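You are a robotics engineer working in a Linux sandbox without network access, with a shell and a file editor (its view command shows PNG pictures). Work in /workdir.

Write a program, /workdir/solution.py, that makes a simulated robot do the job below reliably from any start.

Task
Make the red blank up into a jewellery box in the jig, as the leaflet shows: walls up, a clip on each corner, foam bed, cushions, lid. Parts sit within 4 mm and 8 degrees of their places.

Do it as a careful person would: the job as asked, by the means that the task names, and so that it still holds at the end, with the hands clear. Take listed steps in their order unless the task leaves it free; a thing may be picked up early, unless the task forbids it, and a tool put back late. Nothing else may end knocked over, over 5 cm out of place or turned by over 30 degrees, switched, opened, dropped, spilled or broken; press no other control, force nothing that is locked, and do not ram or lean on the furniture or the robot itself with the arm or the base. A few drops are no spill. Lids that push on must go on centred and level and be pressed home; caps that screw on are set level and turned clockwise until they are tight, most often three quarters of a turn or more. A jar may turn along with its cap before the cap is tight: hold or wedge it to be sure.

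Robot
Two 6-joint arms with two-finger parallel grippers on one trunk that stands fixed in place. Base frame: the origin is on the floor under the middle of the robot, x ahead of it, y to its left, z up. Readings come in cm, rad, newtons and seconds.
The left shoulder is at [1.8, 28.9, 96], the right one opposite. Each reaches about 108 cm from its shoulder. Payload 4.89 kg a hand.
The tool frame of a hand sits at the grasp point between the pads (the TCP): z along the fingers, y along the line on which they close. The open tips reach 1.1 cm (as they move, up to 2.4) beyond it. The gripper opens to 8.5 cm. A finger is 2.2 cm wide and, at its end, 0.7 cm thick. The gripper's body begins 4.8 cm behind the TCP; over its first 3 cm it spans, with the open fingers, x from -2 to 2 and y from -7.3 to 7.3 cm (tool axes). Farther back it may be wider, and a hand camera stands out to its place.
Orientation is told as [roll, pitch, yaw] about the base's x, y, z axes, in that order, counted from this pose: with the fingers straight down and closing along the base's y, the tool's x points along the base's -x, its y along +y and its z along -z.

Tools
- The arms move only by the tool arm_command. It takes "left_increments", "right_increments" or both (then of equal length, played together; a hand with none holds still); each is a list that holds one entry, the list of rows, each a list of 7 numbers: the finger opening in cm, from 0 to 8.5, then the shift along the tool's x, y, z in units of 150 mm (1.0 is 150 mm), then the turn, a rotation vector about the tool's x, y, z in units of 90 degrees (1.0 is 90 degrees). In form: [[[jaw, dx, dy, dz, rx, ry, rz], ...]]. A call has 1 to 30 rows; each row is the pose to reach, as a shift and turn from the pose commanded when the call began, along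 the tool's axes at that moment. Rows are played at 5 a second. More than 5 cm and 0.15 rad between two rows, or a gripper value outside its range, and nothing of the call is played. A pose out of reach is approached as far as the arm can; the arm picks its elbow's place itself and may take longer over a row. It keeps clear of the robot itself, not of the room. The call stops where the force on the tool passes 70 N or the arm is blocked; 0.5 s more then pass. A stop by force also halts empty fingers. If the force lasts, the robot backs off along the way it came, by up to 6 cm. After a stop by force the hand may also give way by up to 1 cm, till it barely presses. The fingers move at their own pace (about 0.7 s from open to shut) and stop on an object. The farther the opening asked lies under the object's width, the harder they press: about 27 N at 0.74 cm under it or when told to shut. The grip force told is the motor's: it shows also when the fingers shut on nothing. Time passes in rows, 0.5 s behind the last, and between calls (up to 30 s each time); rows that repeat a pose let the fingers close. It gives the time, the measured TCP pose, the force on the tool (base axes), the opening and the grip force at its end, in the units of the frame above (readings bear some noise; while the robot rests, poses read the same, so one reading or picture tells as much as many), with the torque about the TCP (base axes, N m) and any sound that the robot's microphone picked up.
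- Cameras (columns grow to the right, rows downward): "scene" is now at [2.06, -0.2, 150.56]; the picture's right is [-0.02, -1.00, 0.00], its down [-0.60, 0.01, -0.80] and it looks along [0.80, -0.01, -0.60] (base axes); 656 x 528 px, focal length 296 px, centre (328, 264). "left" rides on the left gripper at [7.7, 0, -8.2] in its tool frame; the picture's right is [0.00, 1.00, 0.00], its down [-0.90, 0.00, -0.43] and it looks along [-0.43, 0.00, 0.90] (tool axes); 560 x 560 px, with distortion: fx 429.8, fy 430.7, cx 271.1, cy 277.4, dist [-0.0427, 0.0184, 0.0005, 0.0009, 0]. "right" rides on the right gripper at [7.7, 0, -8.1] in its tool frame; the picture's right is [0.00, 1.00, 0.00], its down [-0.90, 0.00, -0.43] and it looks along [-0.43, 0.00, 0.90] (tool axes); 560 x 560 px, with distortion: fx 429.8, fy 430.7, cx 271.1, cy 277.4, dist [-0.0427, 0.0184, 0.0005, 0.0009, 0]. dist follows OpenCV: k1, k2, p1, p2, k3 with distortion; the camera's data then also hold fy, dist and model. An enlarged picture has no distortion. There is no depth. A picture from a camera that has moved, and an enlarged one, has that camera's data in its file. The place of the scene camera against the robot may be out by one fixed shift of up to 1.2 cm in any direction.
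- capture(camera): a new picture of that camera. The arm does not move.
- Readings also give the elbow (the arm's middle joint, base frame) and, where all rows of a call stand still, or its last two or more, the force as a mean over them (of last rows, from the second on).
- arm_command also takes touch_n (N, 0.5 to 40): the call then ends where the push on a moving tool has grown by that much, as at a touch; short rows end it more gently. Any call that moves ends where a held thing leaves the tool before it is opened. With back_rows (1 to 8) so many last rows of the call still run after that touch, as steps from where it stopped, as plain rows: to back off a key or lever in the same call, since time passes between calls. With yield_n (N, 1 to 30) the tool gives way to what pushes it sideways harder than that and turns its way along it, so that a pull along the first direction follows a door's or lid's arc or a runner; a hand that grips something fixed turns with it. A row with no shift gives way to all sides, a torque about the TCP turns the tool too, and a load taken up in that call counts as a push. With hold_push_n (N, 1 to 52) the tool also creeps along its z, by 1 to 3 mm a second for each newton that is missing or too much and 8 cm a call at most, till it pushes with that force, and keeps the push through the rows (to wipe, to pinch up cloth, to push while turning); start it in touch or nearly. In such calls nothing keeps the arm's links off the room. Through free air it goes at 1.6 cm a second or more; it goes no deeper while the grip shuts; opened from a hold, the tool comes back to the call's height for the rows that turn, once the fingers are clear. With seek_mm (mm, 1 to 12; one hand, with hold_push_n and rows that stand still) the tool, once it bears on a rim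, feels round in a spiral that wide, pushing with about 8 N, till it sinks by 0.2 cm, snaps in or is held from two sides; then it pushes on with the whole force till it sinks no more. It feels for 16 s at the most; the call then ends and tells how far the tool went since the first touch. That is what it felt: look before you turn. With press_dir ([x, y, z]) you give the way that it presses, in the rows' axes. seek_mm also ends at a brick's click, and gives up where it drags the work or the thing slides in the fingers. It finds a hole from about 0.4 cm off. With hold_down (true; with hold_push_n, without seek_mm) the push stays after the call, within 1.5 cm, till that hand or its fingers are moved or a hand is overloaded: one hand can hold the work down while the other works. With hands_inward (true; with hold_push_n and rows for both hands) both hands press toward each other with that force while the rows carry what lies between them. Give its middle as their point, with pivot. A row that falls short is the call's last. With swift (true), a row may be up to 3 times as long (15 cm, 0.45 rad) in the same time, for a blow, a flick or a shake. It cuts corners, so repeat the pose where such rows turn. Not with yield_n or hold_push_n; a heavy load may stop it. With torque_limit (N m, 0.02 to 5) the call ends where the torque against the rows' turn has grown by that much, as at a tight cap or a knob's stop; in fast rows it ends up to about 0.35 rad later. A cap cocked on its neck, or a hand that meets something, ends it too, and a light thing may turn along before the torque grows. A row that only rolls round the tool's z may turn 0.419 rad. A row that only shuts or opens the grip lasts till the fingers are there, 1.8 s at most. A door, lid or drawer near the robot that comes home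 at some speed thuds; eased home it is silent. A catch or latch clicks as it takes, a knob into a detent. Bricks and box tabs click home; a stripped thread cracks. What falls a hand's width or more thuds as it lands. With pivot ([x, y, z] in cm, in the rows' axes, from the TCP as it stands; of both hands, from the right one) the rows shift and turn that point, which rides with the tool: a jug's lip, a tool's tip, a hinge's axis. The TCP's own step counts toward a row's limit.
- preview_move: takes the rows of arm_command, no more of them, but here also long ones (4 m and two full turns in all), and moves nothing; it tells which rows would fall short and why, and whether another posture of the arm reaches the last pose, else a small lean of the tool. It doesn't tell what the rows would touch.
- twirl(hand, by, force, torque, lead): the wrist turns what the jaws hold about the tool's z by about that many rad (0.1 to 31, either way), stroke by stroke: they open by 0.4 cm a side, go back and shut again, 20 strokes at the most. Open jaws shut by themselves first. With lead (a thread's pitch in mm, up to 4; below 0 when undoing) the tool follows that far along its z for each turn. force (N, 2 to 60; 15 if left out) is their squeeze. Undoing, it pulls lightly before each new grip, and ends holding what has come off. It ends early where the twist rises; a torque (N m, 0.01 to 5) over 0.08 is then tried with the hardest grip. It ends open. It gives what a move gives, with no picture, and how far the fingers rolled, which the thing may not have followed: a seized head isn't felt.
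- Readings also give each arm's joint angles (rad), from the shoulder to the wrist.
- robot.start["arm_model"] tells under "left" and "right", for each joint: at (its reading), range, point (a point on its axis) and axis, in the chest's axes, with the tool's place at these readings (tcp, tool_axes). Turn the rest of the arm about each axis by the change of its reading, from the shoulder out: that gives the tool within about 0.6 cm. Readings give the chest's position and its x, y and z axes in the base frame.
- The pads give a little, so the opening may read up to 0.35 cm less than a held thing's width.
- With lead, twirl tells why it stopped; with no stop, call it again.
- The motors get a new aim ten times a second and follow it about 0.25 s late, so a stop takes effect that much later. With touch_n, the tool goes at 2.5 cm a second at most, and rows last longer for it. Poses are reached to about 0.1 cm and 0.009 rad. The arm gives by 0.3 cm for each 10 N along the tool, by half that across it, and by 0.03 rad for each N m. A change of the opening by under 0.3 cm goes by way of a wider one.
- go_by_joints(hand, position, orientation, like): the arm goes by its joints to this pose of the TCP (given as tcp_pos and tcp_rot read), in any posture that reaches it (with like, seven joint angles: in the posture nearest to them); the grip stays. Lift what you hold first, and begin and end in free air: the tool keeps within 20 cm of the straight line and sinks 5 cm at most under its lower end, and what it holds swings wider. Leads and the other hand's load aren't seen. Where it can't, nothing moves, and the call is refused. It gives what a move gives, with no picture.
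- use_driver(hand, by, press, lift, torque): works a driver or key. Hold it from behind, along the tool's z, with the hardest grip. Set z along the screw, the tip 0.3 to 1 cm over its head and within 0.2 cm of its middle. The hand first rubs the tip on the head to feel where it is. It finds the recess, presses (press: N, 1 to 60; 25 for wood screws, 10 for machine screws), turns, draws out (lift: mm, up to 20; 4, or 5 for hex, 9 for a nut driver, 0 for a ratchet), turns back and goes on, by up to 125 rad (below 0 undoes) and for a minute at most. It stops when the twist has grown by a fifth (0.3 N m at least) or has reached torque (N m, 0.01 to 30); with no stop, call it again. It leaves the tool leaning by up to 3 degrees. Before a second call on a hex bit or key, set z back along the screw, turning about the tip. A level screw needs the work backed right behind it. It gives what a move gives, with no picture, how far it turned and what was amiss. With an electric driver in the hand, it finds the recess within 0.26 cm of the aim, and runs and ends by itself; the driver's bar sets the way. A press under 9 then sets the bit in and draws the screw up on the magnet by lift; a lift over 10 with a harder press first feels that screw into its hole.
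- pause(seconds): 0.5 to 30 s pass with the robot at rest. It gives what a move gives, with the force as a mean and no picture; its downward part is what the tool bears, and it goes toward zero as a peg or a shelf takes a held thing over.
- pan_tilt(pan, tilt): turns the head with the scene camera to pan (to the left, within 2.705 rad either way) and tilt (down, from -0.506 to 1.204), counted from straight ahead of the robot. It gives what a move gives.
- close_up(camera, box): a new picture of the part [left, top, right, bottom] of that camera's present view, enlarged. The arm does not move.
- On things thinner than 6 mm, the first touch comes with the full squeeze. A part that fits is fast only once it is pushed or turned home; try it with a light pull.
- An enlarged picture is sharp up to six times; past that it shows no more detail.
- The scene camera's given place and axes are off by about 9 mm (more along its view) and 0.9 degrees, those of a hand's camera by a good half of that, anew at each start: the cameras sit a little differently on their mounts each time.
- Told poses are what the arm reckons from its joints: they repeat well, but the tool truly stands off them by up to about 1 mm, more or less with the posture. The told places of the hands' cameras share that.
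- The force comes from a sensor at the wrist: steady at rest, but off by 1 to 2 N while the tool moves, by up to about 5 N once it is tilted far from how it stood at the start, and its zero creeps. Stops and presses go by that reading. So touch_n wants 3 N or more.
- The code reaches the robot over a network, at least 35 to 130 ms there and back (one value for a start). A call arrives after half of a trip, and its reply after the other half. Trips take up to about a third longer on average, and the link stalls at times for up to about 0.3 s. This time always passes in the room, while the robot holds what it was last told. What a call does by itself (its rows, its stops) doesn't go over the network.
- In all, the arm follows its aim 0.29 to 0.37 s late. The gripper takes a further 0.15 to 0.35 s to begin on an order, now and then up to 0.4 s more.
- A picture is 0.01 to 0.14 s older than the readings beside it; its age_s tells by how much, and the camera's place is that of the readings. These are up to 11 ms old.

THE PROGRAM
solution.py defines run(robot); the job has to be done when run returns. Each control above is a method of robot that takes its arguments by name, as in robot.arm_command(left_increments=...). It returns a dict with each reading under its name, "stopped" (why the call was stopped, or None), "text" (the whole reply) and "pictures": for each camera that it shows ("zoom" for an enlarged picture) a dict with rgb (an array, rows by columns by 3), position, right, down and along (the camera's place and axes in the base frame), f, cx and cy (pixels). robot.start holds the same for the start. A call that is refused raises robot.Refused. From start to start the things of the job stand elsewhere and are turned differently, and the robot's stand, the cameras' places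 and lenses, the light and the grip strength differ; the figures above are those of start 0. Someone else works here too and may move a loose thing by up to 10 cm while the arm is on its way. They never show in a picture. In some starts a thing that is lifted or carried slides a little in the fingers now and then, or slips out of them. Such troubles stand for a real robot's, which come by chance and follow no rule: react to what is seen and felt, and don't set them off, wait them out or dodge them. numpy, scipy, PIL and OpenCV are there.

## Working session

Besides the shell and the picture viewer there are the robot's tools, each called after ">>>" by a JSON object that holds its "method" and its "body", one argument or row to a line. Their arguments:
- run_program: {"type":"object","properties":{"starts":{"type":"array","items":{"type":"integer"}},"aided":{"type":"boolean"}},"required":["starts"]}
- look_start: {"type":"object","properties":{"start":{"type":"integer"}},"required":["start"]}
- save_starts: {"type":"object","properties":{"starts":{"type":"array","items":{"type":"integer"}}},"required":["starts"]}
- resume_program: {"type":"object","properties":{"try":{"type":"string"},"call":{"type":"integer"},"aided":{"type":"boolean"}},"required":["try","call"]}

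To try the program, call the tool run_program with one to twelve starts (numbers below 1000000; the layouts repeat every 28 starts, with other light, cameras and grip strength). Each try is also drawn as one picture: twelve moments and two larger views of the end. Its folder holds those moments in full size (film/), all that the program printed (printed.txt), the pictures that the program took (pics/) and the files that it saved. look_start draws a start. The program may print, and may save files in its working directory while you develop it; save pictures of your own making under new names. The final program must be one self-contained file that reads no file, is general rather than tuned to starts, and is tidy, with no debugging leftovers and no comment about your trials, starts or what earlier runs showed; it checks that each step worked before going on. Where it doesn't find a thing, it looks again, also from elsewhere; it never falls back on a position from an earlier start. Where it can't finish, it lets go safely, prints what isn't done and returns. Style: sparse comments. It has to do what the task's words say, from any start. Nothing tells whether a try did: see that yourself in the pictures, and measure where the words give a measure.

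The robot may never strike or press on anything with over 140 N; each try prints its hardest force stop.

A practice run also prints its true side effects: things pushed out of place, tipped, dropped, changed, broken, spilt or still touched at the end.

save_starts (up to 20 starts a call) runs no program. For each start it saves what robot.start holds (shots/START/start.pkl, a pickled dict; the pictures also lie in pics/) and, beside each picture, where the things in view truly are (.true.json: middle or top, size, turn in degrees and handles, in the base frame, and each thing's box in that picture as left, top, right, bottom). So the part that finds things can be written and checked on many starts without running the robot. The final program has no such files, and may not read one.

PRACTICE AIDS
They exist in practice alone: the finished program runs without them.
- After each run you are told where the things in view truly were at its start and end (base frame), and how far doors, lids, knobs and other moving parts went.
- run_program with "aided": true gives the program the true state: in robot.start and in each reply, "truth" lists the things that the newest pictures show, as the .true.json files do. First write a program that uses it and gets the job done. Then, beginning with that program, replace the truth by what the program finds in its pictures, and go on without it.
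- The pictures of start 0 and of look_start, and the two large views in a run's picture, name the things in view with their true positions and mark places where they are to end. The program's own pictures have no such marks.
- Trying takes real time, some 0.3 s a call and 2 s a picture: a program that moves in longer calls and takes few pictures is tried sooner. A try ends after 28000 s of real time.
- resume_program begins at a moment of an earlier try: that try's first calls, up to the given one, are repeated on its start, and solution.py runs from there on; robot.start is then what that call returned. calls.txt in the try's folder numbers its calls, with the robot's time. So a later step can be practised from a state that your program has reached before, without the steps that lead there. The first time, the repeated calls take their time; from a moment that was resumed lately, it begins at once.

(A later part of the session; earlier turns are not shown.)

>>> {"method": "run_program", "body": {
  "starts": [1,8,13],
  "aided": true
}}

```text
start 1: the program ran to its end; ended at 239 s after 113 calls; force stops 0; side effects: none; picture: runs/011_start1/film.png
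truly, at the start (base frame, cm): red tray blank middle [84.2, -1.0, 77.1], turned -90.0 degrees; corner clip middle [97.0, -49.4, 74.2], turned -90.0 degrees; corner clip middle [76.4, -27.5, 75.2], turned 43.0 degrees; corner clip middle [97.3, -44.1, 74.2], turned -111.0 degrees; corner clip middle [87.3, -40.7, 75.2], turned 73.0 degrees; foam bed middle [90.2, -59.4, 75.2], turned 177.0 degrees; ring cushion middle [81.5, -35.0, 75.7], turned -101.0 degrees; ring cushion middle [99.3, -22.8, 75.8], turned -87.0 degrees; ribboned lid middle [85.9, 17.1, 76.1], turned -22.0 degrees; red tray blank near wall middle [77.7, -1.0, 77.1], turned to -0.0 degrees (shut 90.0, open 0.0); red tray blank left wall middle [84.2, 7.0, 77.1], turned to -0.0 degrees (shut 90.0, open 0.0); red tray blank right wall middle [84.2, -9.0, 77.1], turned to -0.0 degrees (shut 90.0, open 0.0)
truly, at the end (base frame, cm): red tray blank middle [85.9, -21.1, 77.1], turned -83.0 degrees; corner clip middle [76.4, -27.5, 75.2], turned 43.0 degrees; corner clip middle [97.3, -44.1, 74.2], turned -111.0 degrees; corner clip middle [87.4, -40.8, 75.2], turned 73.0 degrees; ring cushion middle [81.5, -35.0, 75.7], turned -101.0 degrees; ring cushion middle [99.3, -22.8, 75.8], turned -87.0 degrees; ribboned lid middle [85.9, 17.1, 76.1], turned -22.0 degrees; red tray blank near wall middle [79.5, -21.9, 77.5], turned to 17.3 degrees (shut 90.0, open 0.0); red tray blank right wall middle [86.9, -29.1, 77.1], turned to 1.4 degrees (shut 90.0, open 0.0); red tray blank far wall middle [92.4, -20.3, 77.1], turned to 1.4 degrees (shut 90.0, open 0.0); forming jig middle [86.2, -21.6, 75.7], turned -90.0 degrees; red tray blank left wall middle [85.0, -13.2, 77.1], turned to 0.7 degrees (shut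 90.0, open 0.0); plywood board middle [84.2, -19.0, 75.0], turned -90.0 degrees; taped tray middle [104.0, -21.5, 73.9], turned -86.0 degrees; maroon box lid middle [104.0, -36.0, 73.8], turned -93.0 degrees; front right blank near short wall middle [98.5, -5.6, 73.1], turned to 0.0 degrees (shut 0.0, open 90.0)
truly, parts that move: red tray blank near wall turns from 90 (shut) to 0 (open) degrees: -0 at the start, -0 to 40 on the way, 17.3 at the end; red tray blank left wall turns from 90 (shut) to 0 (open) degrees: -0 at the start, -0 to 0.7 on the way, 0.7 at the end; red tray blank right wall turns from 90 (shut) to 0 (open) degrees: -0 at the start, -1 to 13.3 on the way, 1.4 at the end; red tray blank far wall turns from 90 (shut) to 0 (open) degrees: -0 at the start, -0.1 to 9.5 on the way, 1.4 at the end; front right blank near short wall turns from 0 (shut) to 90 (open) degrees: 0 at the start, 0 to 0 on the way, 0 at the end; front right blank right long wall turns from 0 (shut) to 90 (open) degrees: 0 at the start, 0 to 0 on the way, 0 at the end; front left blank near short wall turns from 0 (shut) to 90 (open) degrees: 0 at the start, 0 to 0 on the way, 0 at the end

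start 8: the program ran to its end; ended at 234 s after 112 calls; force stops 0; side effects: none; picture: runs/011_start8/film.png
truly, at the start (base frame, cm): red tray blank middle [84.2, 9.0, 77.1], turned -90.0 degrees; corner clip middle [75.6, -13.7, 75.2], turned 25.0 degrees; corner clip middle [97.1, -10.7, 74.6], turned 102.0 degrees; corner clip middle [72.9, -22.1, 74.1], turned -26.0 degrees; corner clip middle [95.0, -36.9, 75.2], turned 66.0 degrees; foam bed middle [78.1, -43.5, 75.2], turned -155.0 degrees; ring cushion middle [79.7, -30.5, 75.7], turned 100.0 degrees; ring cushion middle [99.3, -29.6, 75.8], turned -51.0 degrees; ribboned lid middle [90.2, 29.2, 76.1], turned -154.0 degrees; red tray blank near wall middle [77.7, 9.0, 77.1], turned to -0.0 degrees (shut 90.0, open 0.0); red tray blank left wall middle [84.2, 17.0, 77.1], turned to -0.0 degrees (shut 90.0, open 0.0)
truly, at the end (base frame, cm): red tray blank middle [83.6, -11.1, 77.1], turned -75.0 degrees; corner clip middle [75.6, -13.7, 75.2], turned 25.0 degrees; corner clip middle [97.1, -10.7, 74.6], turned 102.0 degrees; corner clip middle [72.9, -22.1, 74.1], turned -26.0 degrees; foam bed middle [78.1, -43.5, 75.2], turned -155.0 degrees; ring cushion middle [79.7, -30.5, 75.7], turned 100.0 degrees; ring cushion middle [99.3, -29.6, 75.8], turned -51.0 degrees; ribboned lid middle [90.3, 29.2, 76.1], turned -154.0 degrees; red tray blank right wall middle [85.7, -18.9, 77.1], turned to 1.3 degrees (shut 90.0, open 0.0); red tray blank far wall middle [89.9, -9.4, 77.1], turned to 1.3 degrees (shut 90.0, open 0.0); red tray blank near wall middle [77.4, -12.8, 77.6], turned to 18.3 degrees (shut 90.0, open 0.0); forming jig middle [86.2, -11.5, 75.7], turned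 -90.0 degrees; red tray blank left wall middle [81.5, -3.4, 77.1], turned to -0.0 degrees (shut 90.0, open 0.0); plywood board middle [84.2, -9.0, 75.0], turned -90.0 degrees; taped tray middle [104.0, -11.5, 73.9], turned -86.0 degrees; maroon box lid middle [104.0, -26.0, 73.8], turned -93.0 degrees
truly, parts that move: red tray blank near wall turns from 90 (shut) to 0 (open) degrees: -0 at the start, -0 to 42.8 on the way, 18.3 at the end; red tray blank left wall turns from 90 (shut) to 0 (open) degrees: -0 at the start, -0 to -0 on the way, -0 at the end; red tray blank right wall turns from 90 (shut) to 0 (open) degrees: -0 at the start, -0.1 to 11.5 on the way, 1.3 at the end; red tray blank far wall turns from 90 (shut) to 0 (open) degrees: -0 at the start, -0 to 14.6 on the way, 1.3 at the end; front right blank near short wall turns from 0 (shut) to 90 (open) degrees: 0 at the start, 0 to 0 on the way, 0 at the end; front right blank right long wall turns from 0 (shut) to 90 (open) degrees: 0 at the start, 0 to 0 on the way, 0 at the end; front left blank near short wall turns from 0 (shut) to 90 (open) degrees: 0 at the start, 0 to 0 on the way, 0 at the end

start 13: the program ran to its end; ended at 228 s after 114 calls; force stops 0; side effects: none; picture: runs/011_start13/film.png
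truly, at the start (base frame, cm): red tray blank middle [79.2, 19.0, 77.1], turned -90.0 degrees; corner clip middle [73.6, -20.8, 75.2], turned 171.0 degrees; corner clip middle [86.7, -31.8, 75.2], turned -139.0 degrees; corner clip middle [95.6, -15.7, 74.0], turned 1.0 degrees; corner clip middle [69.3, 8.4, 75.2], turned 87.0 degrees; foam bed middle [79.2, -32.5, 75.2], turned -90.0 degrees; ring cushion middle [69.7, -0.5, 75.7], turned -148.0 degrees; ring cushion middle [84.9, -18.8, 75.7], turned -141.0 degrees; ribboned lid middle [83.6, 42.3, 76.0], turned 141.0 degrees; red tray blank left wall middle [79.2, 27.0, 77.1], turned to -0.0 degrees (shut 90.0, open 0.0); red tray blank near wall middle [72.7, 19.0, 77.1], turned to -0.0 degrees (shut 90.0, open 0.0); red tray blank far wall middle [85.7, 19.0, 77.1], turned to -0.0 degrees (shut 90.0, open 0.0); red tray blank right wall middle [79.2, 11.0, 77.1], turned to -0.0 degrees (shut 90.0, open 0.0); front left blank near short wall middle [93.5, 30.6, 73.1], turned to 0.0 degrees (shut 0.0, open 90.0); front left blank left long wall middle [99.7, 37.0, 73.1], turned to 0.0 degrees (shut 0.0, open 90.0); front right blank near short wall middle [93.5, 14.4, 73.1], turned to 0.0 degrees (shut 0.0, open 90.0)
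truly, at the end (base frame, cm): red tray blank middle [81.3, -1.5, 76.9], turned -90.0 degrees; corner clip middle [73.6, -20.8, 75.2], turned 171.0 degrees; corner clip middle [95.6, -15.7, 74.0], turned 1.0 degrees; corner clip middle [69.3, 8.4, 75.2], turned 87.0 degrees; ring cushion middle [69.7, -0.5, 75.7], turned -148.0 degrees; ring cushion middle [84.9, -18.8, 75.7], turned -141.0 degrees; ribboned lid middle [83.6, 42.3, 76.0], turned 141.0 degrees; red tray blank far wall middle [87.8, -1.5, 77.1], turned to 1.3 degrees (shut 90.0, open 0.0); red tray blank right wall middle [81.3, -9.4, 77.5], turned to 20.8 degrees (shut 90.0, open 0.0); red tray blank left wall middle [81.3, 6.4, 77.4], turned to 20.0 degrees (shut 90.0, open 0.0); forming jig middle [81.2, -1.5, 75.7], turned -90.0 degrees; red tray blank near wall middle [74.9, -1.5, 77.3], turned to 23.4 degrees (shut 90.0, open 0.0); plywood board middle [79.2, 1.0, 75.0], turned -90.0 degrees; taped tray middle [99.0, -1.5, 73.9], turned -86.0 degrees; front right blank right long wall middle [99.6, 8.0, 73.1], turned to 0.0 degrees (shut 0.0, open 90.0); front right blank near short wall middle [93.5, 14.4, 73.1], turned to 0.0 degrees (shut 0.0, open 90.0)
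truly, parts that move: red tray blank left wall turns from 90 (shut) to 0 (open) degrees: -0 at the start, -0 to 45.5 on the way, 20 at the end; red tray blank near wall turns from 90 (shut) to 0 (open) degrees: -0 at the start, -0 to 49.9 on the way, 23.4 at the end; red tray blank far wall turns from 90 (shut) to 0 (open) degrees: -0 at the start, -0 to 13.8 on the way, 1.3 at the end; red tray blank right wall turns from 90 (shut) to 0 (open) degrees: -0 at the start, -0 to 46.5 on the way, 20.8 at the end; front left blank near short wall turns from 0 (shut) to 90 (open) degrees: 0 at the start, 0 to 0 on the way, 0 at the end; front left blank left long wall turns from 0 (shut) to 90 (open) degrees: 0 at the start, 0 to 0 on the way, 0 at the end; front right blank near short wall turns from 0 (shut) to 90 (open) degrees: 0 at the start, 0 to 0 on the way, 0 at the end; front right blank right long wall turns from 0 (shut) to 90 (open) degrees: 0 at the start, 0 to 0 on the way, 0 at the end
```

```bash
cd /workdir; ls; ls dev runs; wc -l dev/c*.py dev/dbg.py dev/off.py dev/e_1.py; for s in 1 8 13; do echo == $s; cat runs/011_start$s/log.txt; done
```

```text
dev
pics
runs
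shots
solution.py
start0
tab.py
v
dev:
bedT.pkl
build.sh
c1_core.py
c2_shapes.py
c3_fit.py
c4_find.py
c5_site.py
c6_grasp.py
c7_bench.py
clipT.pkl
cushionT.pkl
dbg.py
e_1.py
e_blank.py
e_survey.py
explib.py
lcalT.pkl
lidT.pkl
mont.py
off.py
t1.py
t10.py
t11.py
t12.py
t13.py
t14.py
t15.py
t16.py
t2.py
t3.py
t4.py
t5.py
t6.py
t7.py
t8.py
t9.py

runs:
003_start1
004_start0
005_start0
006_start1
006_start29
007_start1
007_start23
008_start1
009_start1
010_start0
010_start1
010_start12
010_start16
010_start19
010_start21
010_start27
010_start4
010_start5
010_start8
011_start1
011_start13
011_start8
  231 dev/c1_core.py
  194 dev/c2_shapes.py
  115 dev/c3_fit.py
  170 dev/c4_find.py
  149 dev/c5_site.py
  102 dev/c6_grasp.py
  141 dev/c7_bench.py
   44 dev/dbg.py
   58 dev/off.py
   50 dev/e_1.py
 1254 total
== 1
[13 20s] jig 0.937 0.874 [86.124, -21.463, 75.055] 0.0
[31 41s] tray 1 0.175 0.663 [17.882, -14.421, -2.069] -3.007
[31 42s] tray 2 0.143 0.711 [17.802, 0.062, -2.106] 3.961
[31 42s] tray 0 0.098 0.503 [19.31, -34.436, -2.074] -0.006
[37 54s] inspect foam bed [3.891, -37.314, 0.0] [[4.508, 0.871, 0], [2.679, 0.866, 3]] ['ERR', [-0.04, 0.05, -0.05], 0, 177.0]
[43 66s] inspect cushion [12.885, -1.254, 0.0] [[3.493, 0.959, 29], [3.302, 0.957, 29]] ['ERR', [-0.01, 0.06, 0.02], 28, -87.0]
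[49 78s] inspect cushion [-4.537, -13.753, 0.0] [[3.379, 0.949, 2], [1.933, 0.947, 72]] ['ERR', [-0.12, 0.03, 0.04], 0, -101.0]
[55 89s] inspect clip [0.975, -18.696, 0.0] [[5.309, 0.913, 1], [3.474, 0.899, 5]] ['ERR', [-0.02, -0.02, 0.07], 0, 73.0]
[61 99s] inspect clip [10.97, -22.335, 0.0] [[4.998, 0.952, 91], [2.416, 0.911, 91]] ['ERR', [-0.03, 0.06, 0.03], 90, -111.0]
[67 110s] inspect clip [10.528, -27.801, 0.0] [[3.4, 0.885, 90], [0.815, 0.889, 90]] ['ERR', [-0.04, 0.09, 0.02], 90, -90.0]
[73 121s] inspect clip [-9.863, -5.476, -0.0] [[5.123, 0.906, 1], [0.67, 0.869, 8]] ['ERR', [-0.13, 0.05, 0.06], 0, 43.0]
[79 132s] inspect blank [-0.842, 19.926, 1.92] [[5.041, 0.98, 0], [1.435, 0.92, 7]] ['ERR', [-0.13, 0.04, -0.02], 0, -90.0]
[79 133s] [[1.181, 5.0, 0.436, 0.436], [1.302, 5.0, 0.559, 0.436], [1.303, 5.0, 0.436, 0.559]]
[80 137s]    right [72.89, 4.04, 78.35] [-1.131, 0.0, 1.567] F [4.5, 0.9, -0.6] gap 2.39 0.0 None []
[81 138s]    right [72.89, 4.04, 78.34] [-1.131, 0.0, 1.567] F [4.7, 0.9, 0.3] gap 2.39 0.0 None []
[82 140s]    right [76.4, 4.04, 78.41] [-1.131, 0.0, 1.567] F [4.2, 0.9, -0.5] gap 2.39 0.0 None []
[83 142s]    right [76.41, 4.06, 78.48] [-1.138, 0.0, 1.567] F [4.6, 1.4, 2.5] gap 0.21 16.9 None []
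[84 144s]    right [76.87, 4.04, 79.25] [-0.859, 0.002, 1.569] F [4.4, 1.2, 4.8] gap 0.25 17.3 None []
[85 146s]    right [76.4, 4.05, 79.52] [-1.134, -0.002, 1.574] F [4.4, 1.1, -0.9] gap 0.21 16.8 None []
[86 148s] [[['near', 17.7], ['left', -0.0], ['right', -0.0], ['far', -0.0]], [[[84.4, -1.0, 77.5], -91.0, 7]]]
[87 152s]    right [78.41, -16.45, 79.55] [-1.136, -0.002, 1.574] F [4.0, 1.3, 0.8] gap 0.21 17.2 None []
[88 153s] [[['near', 22.0], ['left', -0.0], ['right', 1.4], ['far', -0.1]], [[[87.1, -20.4, 77.6], -82.0, 4]]]
[89 155s]    right [78.41, -16.44, 78.52] [-1.139, 0.01, 1.572] F [3.0, 1.8, 3.4] gap 0.25 17.1 None []
[90 157s]    right [78.42, -16.43, 78.4] [-1.133, 0.002, 1.573] F [3.8, 1.4, -0.6] gap 1.6 0.1 None []
[91 157s]    right [75.69, -16.48, 79.59] [-1.133, 0.002, 1.573] F [4.1, 1.5, -1.0] gap 1.6 0.1 None []
[97 169s] [[['near', 16.6], ['left', -0.0], ['far', -0.1], ['right', -1.0]], [[[87.2, -20.4, 77.1], -82.0, 0]]]
[97 170s] 0.246 [1.614, 0.8, 1.919] [0.055, -0.024, 0.041]
[98 172s]    right [87.49, -20.71, 81.04] [0.12, -0.002, -1.477] F [0.5, 0.9, 0.6] gap 0.0 18.7 None []
[99 174s]    right [87.47, -20.65, 79.62] [0.12, -0.002, -1.479] F [0.4, 0.9, 2.9] gap 0.0 18.4 None []
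[100 176s]    right [87.47, -20.65, 79.59] [0.122, -0.002, -1.479] F [-0.3, -0.1, 8.2] gap 0.0 18.8 None []
[101 180s]    right [86.01, -21.46, 79.59] [0.124, 0.0, -1.479] F [3.4, 2.1, 5.3] gap 0.0 18.2 None []
[102 183s]    right [86.01, -21.46, 79.56] [0.126, -0.002, -1.478] F [1.7, 1.7, 10.8] gap 0.0 13.4 None []
[103 186s]    right [85.96, -21.48, 79.48] [0.134, 0.005, -1.489] F [2.5, 3.0, 26.1] gap 0.0 12.8 None []
[104 189s]    right [85.97, -21.48, 79.45] [0.129, 0.0, -1.483] F [2.7, 1.2, 43.0] gap 0.0 13.2 None []
[105 190s]    right [85.47, -21.56, 80.01] [0.094, -0.002, -1.475] F [0.7, 0.9, 1.4] gap 0.0 18.3 None []
[113 202s] [[['near', 17.3], ['right', 1.4], ['far', 1.4], ['left', 0.7]], [[[85.9, -21.1, 77.1], -83.0, 0]]]
== 8
[13 20s] jig 0.941 0.901 [86.219, -11.593, 75.042] -0.008
[31 40s] tray 2 0.168 0.78 [17.874, 0.153, -2.083] 3.757
[31 40s] tray 1 0.15 0.581 [17.937, -14.483, -2.081] -3.635
[31 40s] tray 0 0.101 0.511 [19.516, -34.783, -2.089] -0.411
[37 53s] inspect foam bed [-7.972, -31.224, -0.0] [[5.099, 0.878, 0], [-0.695, 0.78, 20]] ['ERR', [0.01, -0.07, -0.13], 0, -155.0]
[43 64s] inspect cushion [13.163, -18.136, 0.0] [[3.008, 0.975, 27], [0.887, 0.949, 33]] ['ERR', [-0.05, -0.11, -0.04], 26, -51.0]
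[49 76s] inspect cushion [-6.396, -18.853, 0.0] [[3.602, 0.974, 3], [1.885, 0.929, 29]] ['ERR', [-0.04, -0.09, 0.05], 0, 100.0]
[55 87s] inspect clip [10.367, 1.117, -0.0] [[6.091, 0.866, 54], [1.449, 0.846, 36]] ['ERR', [0.05, -0.05, 0.01], 53, 102.0]
[61 98s] inspect clip [8.785, -24.951, 0.0] [[4.735, 0.91, 1], [3.164, 0.909, 2]] ['ERR', [0.01, -0.09, 0.01], 0, 66.0]
[67 109s] inspect clip [-10.321, -1.645, 0.0] [[5.01, 0.926, 1], [4.049, 0.906, 3]] ['ERR', [-0.02, -0.08, 0.0], 0, 25.0]
[73 119s] inspect clip [-13.149, -10.355, 0.0] [[3.037, 0.973, 89], [1.075, 0.918, 86]] ['ERR', [0.02, -0.05, -0.09], 90, -26.0]
[79 131s] inspect blank [-0.931, 19.773, 1.92] [[5.231, 0.979, 0], [-0.277, 0.941, 14]] ['ERR', [0.03, -0.06, -0.07], 0, -90.0]
[79 131s] [[1.181, -5.0, 0.436, 0.436], [1.19, 5.0, 0.436, 0.436], [1.303, -5.0, 0.559, 0.436]]
[80 134s]    right [72.91, 4.03, 78.35] [1.136, -0.002, -1.578] F [-0.1, 3.0, 3.6] gap 2.46 0.1 None []
[81 135s]    right [76.42, 4.03, 78.3] [1.134, 0.0, -1.578] F [-0.2, 3.2, 3.0] gap 2.46 0.0 None []
[82 137s]    right [76.43, 4.04, 78.47] [1.143, 0.002, -1.578] F [0.1, 2.6, 6.8] gap 0.2 29.4 None []
[83 140s]    right [76.85, 4.04, 79.18] [0.861, 0.002, -1.58] F [0.9, 2.1, 7.2] gap 0.2 29.6 None []
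[84 142s]    right [76.45, 4.04, 79.46] [1.133, 0.002, -1.578] F [0.1, 2.7, 3.4] gap 0.2 29.9 None []
[85 143s] [[['near', 18.5], ['right', -0.0], ['left', -0.0], ['far', -0.0]], [[[84.3, 9.1, 77.5], -89.0, 7]]]
[86 147s]    right [78.41, -16.48, 79.54] [1.133, 0.002, -1.578] F [0.2, 2.7, 3.9] gap 0.2 29.8 None []
[87 148s] [[['near', 19.9], ['right', -0.0], ['left', -0.0], ['far', 0.1]], [[[85.0, -10.0, 78.3], -75.0, 8]]]
[88 150s]    right [78.39, -16.46, 78.46] [1.135, 0.0, -1.578] F [-0.7, 3.0, 5.7] gap 0.2 29.9 None []
[89 151s]    right [78.39, -16.44, 78.39] [1.138, 0.0, -1.578] F [0.2, 2.9, 3.8] gap 1.6 0.1 None []
[90 153s]    right [75.69, -16.44, 79.64] [1.138, 0.0, -1.578] F [0.5, 2.4, 3.1] gap 1.6 0.1 None []
[96 163s] [[['right', -0.1], ['near', 18.3], ['far', 0.1], ['left', -0.0]], [[[84.9, -10.0, 77.1], -74.0, 0]]]
[96 163s] 0.295 [1.158, 0.997, 1.709] [0.095, 0.034, 0.008]
[97 168s]    right [86.92, -10.96, 82.76] [0.126, -0.07, -0.841] F [0.2, -0.2, 0.6] gap 0.0 28.5 None []
[98 170s]    right [87.09, -10.59, 80.87] [0.119, 0.0, -1.358] F [0.1, -0.5, 0.7] gap 0.0 28.7 None []
[99 172s]    right [87.1, -10.58, 79.63] [0.12, 0.0, -1.357] F [-1.0, -0.7, 5.8] gap 0.0 29.2 None []
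[100 174s]    right [87.13, -10.57, 79.6] [0.122, 0.0, -1.357] F [-2.4, -1.3, 10.5] gap 0.0 29.4 None []
[101 178s]    right [86.1, -11.51, 79.58] [0.127, 0.002, -1.358] F [2.8, 1.1, 8.6] gap 0.0 29.2 None []
[102 179s]    right [86.08, -11.53, 79.54] [0.126, 0.002, -1.358] F [-0.6, 1.1, 13.6] gap 0.0 26.3 None []
[103 183s]    right [86.03, -11.56, 79.46] [0.135, 0.005, -1.368] F [0.2, 0.8, 30.4] gap 0.0 26.4 None []
[104 184s]    right [85.71, -11.81, 80.51] [0.101, -0.01, -1.37] F [0.3, -0.1, 0.1] gap 0.0 29.0 None []
[112 195s] [[['right', 1.3], ['far', 1.3], ['near', 18.3], ['left', -0.0]], [[[83.6, -11.1, 77.1], -75.0, 0]]]
== 13
[13 20s] jig 0.907 0.896 [81.29, -1.603, 75.053] -0.002
[31 40s] tray 1 0.182 0.73 [18.626, -16.871, -2.001] -1.308
[31 40s] tray 2 0.166 0.787 [17.836, 0.082, -2.059] 3.987
[31 40s] tray 0 0.106 0.568 [19.367, -34.491, -2.048] -0.14
[37 53s] inspect foam bed [-1.625, -30.732, 0.0] [[4.903, 0.842, 1], [4.881, 0.842, 1]] ['ERR', [0.05, -0.1, -0.06], 0, -90.0]
[43 64s] inspect cushion [3.736, -17.343, -0.0] [[1.919, 0.898, 74], [1.197, 0.935, 92]] ['ERR', [0.03, -0.1, -0.01], 0, -141.0]
[49 74s] inspect cushion [-11.664, 0.794, 0.0] [[3.015, 0.933, 6], [2.203, 0.941, 72]] ['ERR', [0.08, -0.1, 0.09], 0, -148.0]
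[55 85s] inspect clip [5.444, -30.763, -0.0] [[4.313, 0.93, 1], [2.33, 0.926, 6]] ['ERR', [-0.01, -0.04, 0.05], 0, -139.0]
[61 95s] inspect clip [14.388, -14.14, 0.0] [[6.586, 0.723, 178], [3.351, 0.697, 170]] ['ERR', [0.06, -0.1, 0.06], 180, 1.0]
[67 105s] inspect clip [-8.048, -19.522, 0.0] [[4.753, 0.918, 1], [1.132, 0.869, 11]] ['ERR', [0.06, -0.11, 0.1], 0, 171.0]
[73 116s] inspect clip [-12.248, 10.305, 0.0] [[4.127, 0.935, 2], [0.755, 0.915, 173]] ['ERR', [0.07, -0.07, 0.09], 0, 87.0]
[79 127s] inspect blank [-1.115, 20.478, 1.92] [[4.624, 0.977, 0], [-0.48, 0.923, 8]] ['ERR', [0.11, -0.13, -0.07], 0, -90.0]
[79 128s] [[1.184, -5.0, 0.436, 0.436], [1.305, -5.0, 0.559, 0.436], [1.306, -5.0, 0.436, 0.559]]
[80 130s]    right [68.01, 13.89, 78.34] [1.131, 0.0, -1.573] F [-0.9, 4.1, -0.2] gap 2.44 0.0 None []
[81 131s]    right [71.5, 13.87, 78.28] [1.131, 0.0, -1.571] F [-1.1, 4.1, -0.4] gap 2.44 0.2 None []
[82 134s]    right [71.52, 13.88, 78.47] [1.14, 0.002, -1.572] F [-0.6, 3.8, 3.4] gap 0.21 38.0 None []
[83 137s]    right [72.02, 13.94, 79.25] [0.866, 0.0, -1.576] F [-0.7, 2.8, 5.4] gap 0.21 36.9 None []
[84 139s]    right [71.56, 13.91, 79.5] [1.133, 0.0, -1.573] F [-0.6, 4.3, 0.2] gap 0.21 37.5 None []
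[85 140s] [[['near', 18.1], ['right', -0.0], ['left', -0.0], ['far', -0.0]], [[[79.5, 19.1, 77.5], -89.0, 7]]]
[86 143s]    right [73.52, -6.6, 79.58] [1.133, 0.0, -1.573] F [-0.9, 4.3, 0.1] gap 0.21 37.4 None []
[87 144s] [[['near', 19.8], ['right', -0.0], ['left', -0.0], ['far', 0.0]], [[[81.5, -1.4, 77.7], -89.0, 5]]]
[88 146s]    right [73.5, -6.61, 78.47] [1.134, -0.002, -1.573] F [-1.0, 4.0, 2.1] gap 0.21 37.3 None []
[89 148s]    right [73.49, -6.61, 78.44] [1.134, -0.002, -1.573] F [-1.3, 3.9, -0.1] gap 1.61 0.1 None []
[90 149s]    right [70.79, -6.57, 79.63] [1.134, -0.002, -1.571] F [-1.3, 4.0, -0.1] gap 1.61 0.1 None []
[96 159s] [[['right', 1.0], ['near', 17.0], ['far', 0.0], ['left', -0.0]], [[[81.5, -1.4, 77.1], -89.0, 0]]]
[96 159s] 0.897 [0.347, 0.104, 1.969] [0.004, -0.002, 0.019]
[97 165s]    right [81.33, -1.58, 81.17] [0.119, -0.002, -1.239] F [-0.4, 0.7, 0.1] gap 0.0 35.2 None []
[98 166s]    right [81.33, -1.58, 81.16] [0.119, -0.002, -1.238] F [-0.5, 0.4, -0.1] gap 0.0 35.6 None []
[99 168s]    right [81.3, -1.6, 79.64] [0.119, -0.002, -1.238] F [-0.4, 0.4, 0.0] gap 0.0 35.6 None []
[100 169s]    right [81.34, -1.6, 79.54] [0.119, -0.002, -1.238] F [-0.2, 0.4, 3.2] gap 0.0 35.3 None []
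[101 172s]    right [81.06, -1.71, 79.54] [0.12, -0.003, -1.237] F [0.1, 0.6, 3.2] gap 0.0 35.2 None []
[102 173s]    right [81.07, -1.66, 79.46] [0.12, -0.003, -1.237] F [-1.1, 0.3, 7.8] gap 0.0 35.7 None []
[103 175s]    right [81.07, -1.64, 79.42] [0.124, -0.003, -1.237] F [-0.3, 0.4, 10.9] gap 0.0 33.9 None []
[104 178s]    right [81.1, -1.66, 79.25] [0.129, 0.0, -1.239] F [-1.0, 0.3, 25.5] gap 0.0 33.7 None []
[105 182s]    right [81.17, -1.68, 78.91] [0.138, -0.004, -1.237] F [-0.4, 0.4, 39.4] gap 0.0 34.0 None []
[106 183s]    right [80.84, -1.8, 80.23] [0.087, 0.009, -1.227] F [0.3, 0.5, -0.4] gap 0.0 35.1 None []
[114 195s] [[['far', 1.3], ['right', 20.8], ['left', 20.0], ['near', 23.4]], [[[81.3, -1.5, 76.9], -90.0, 2]]]
```

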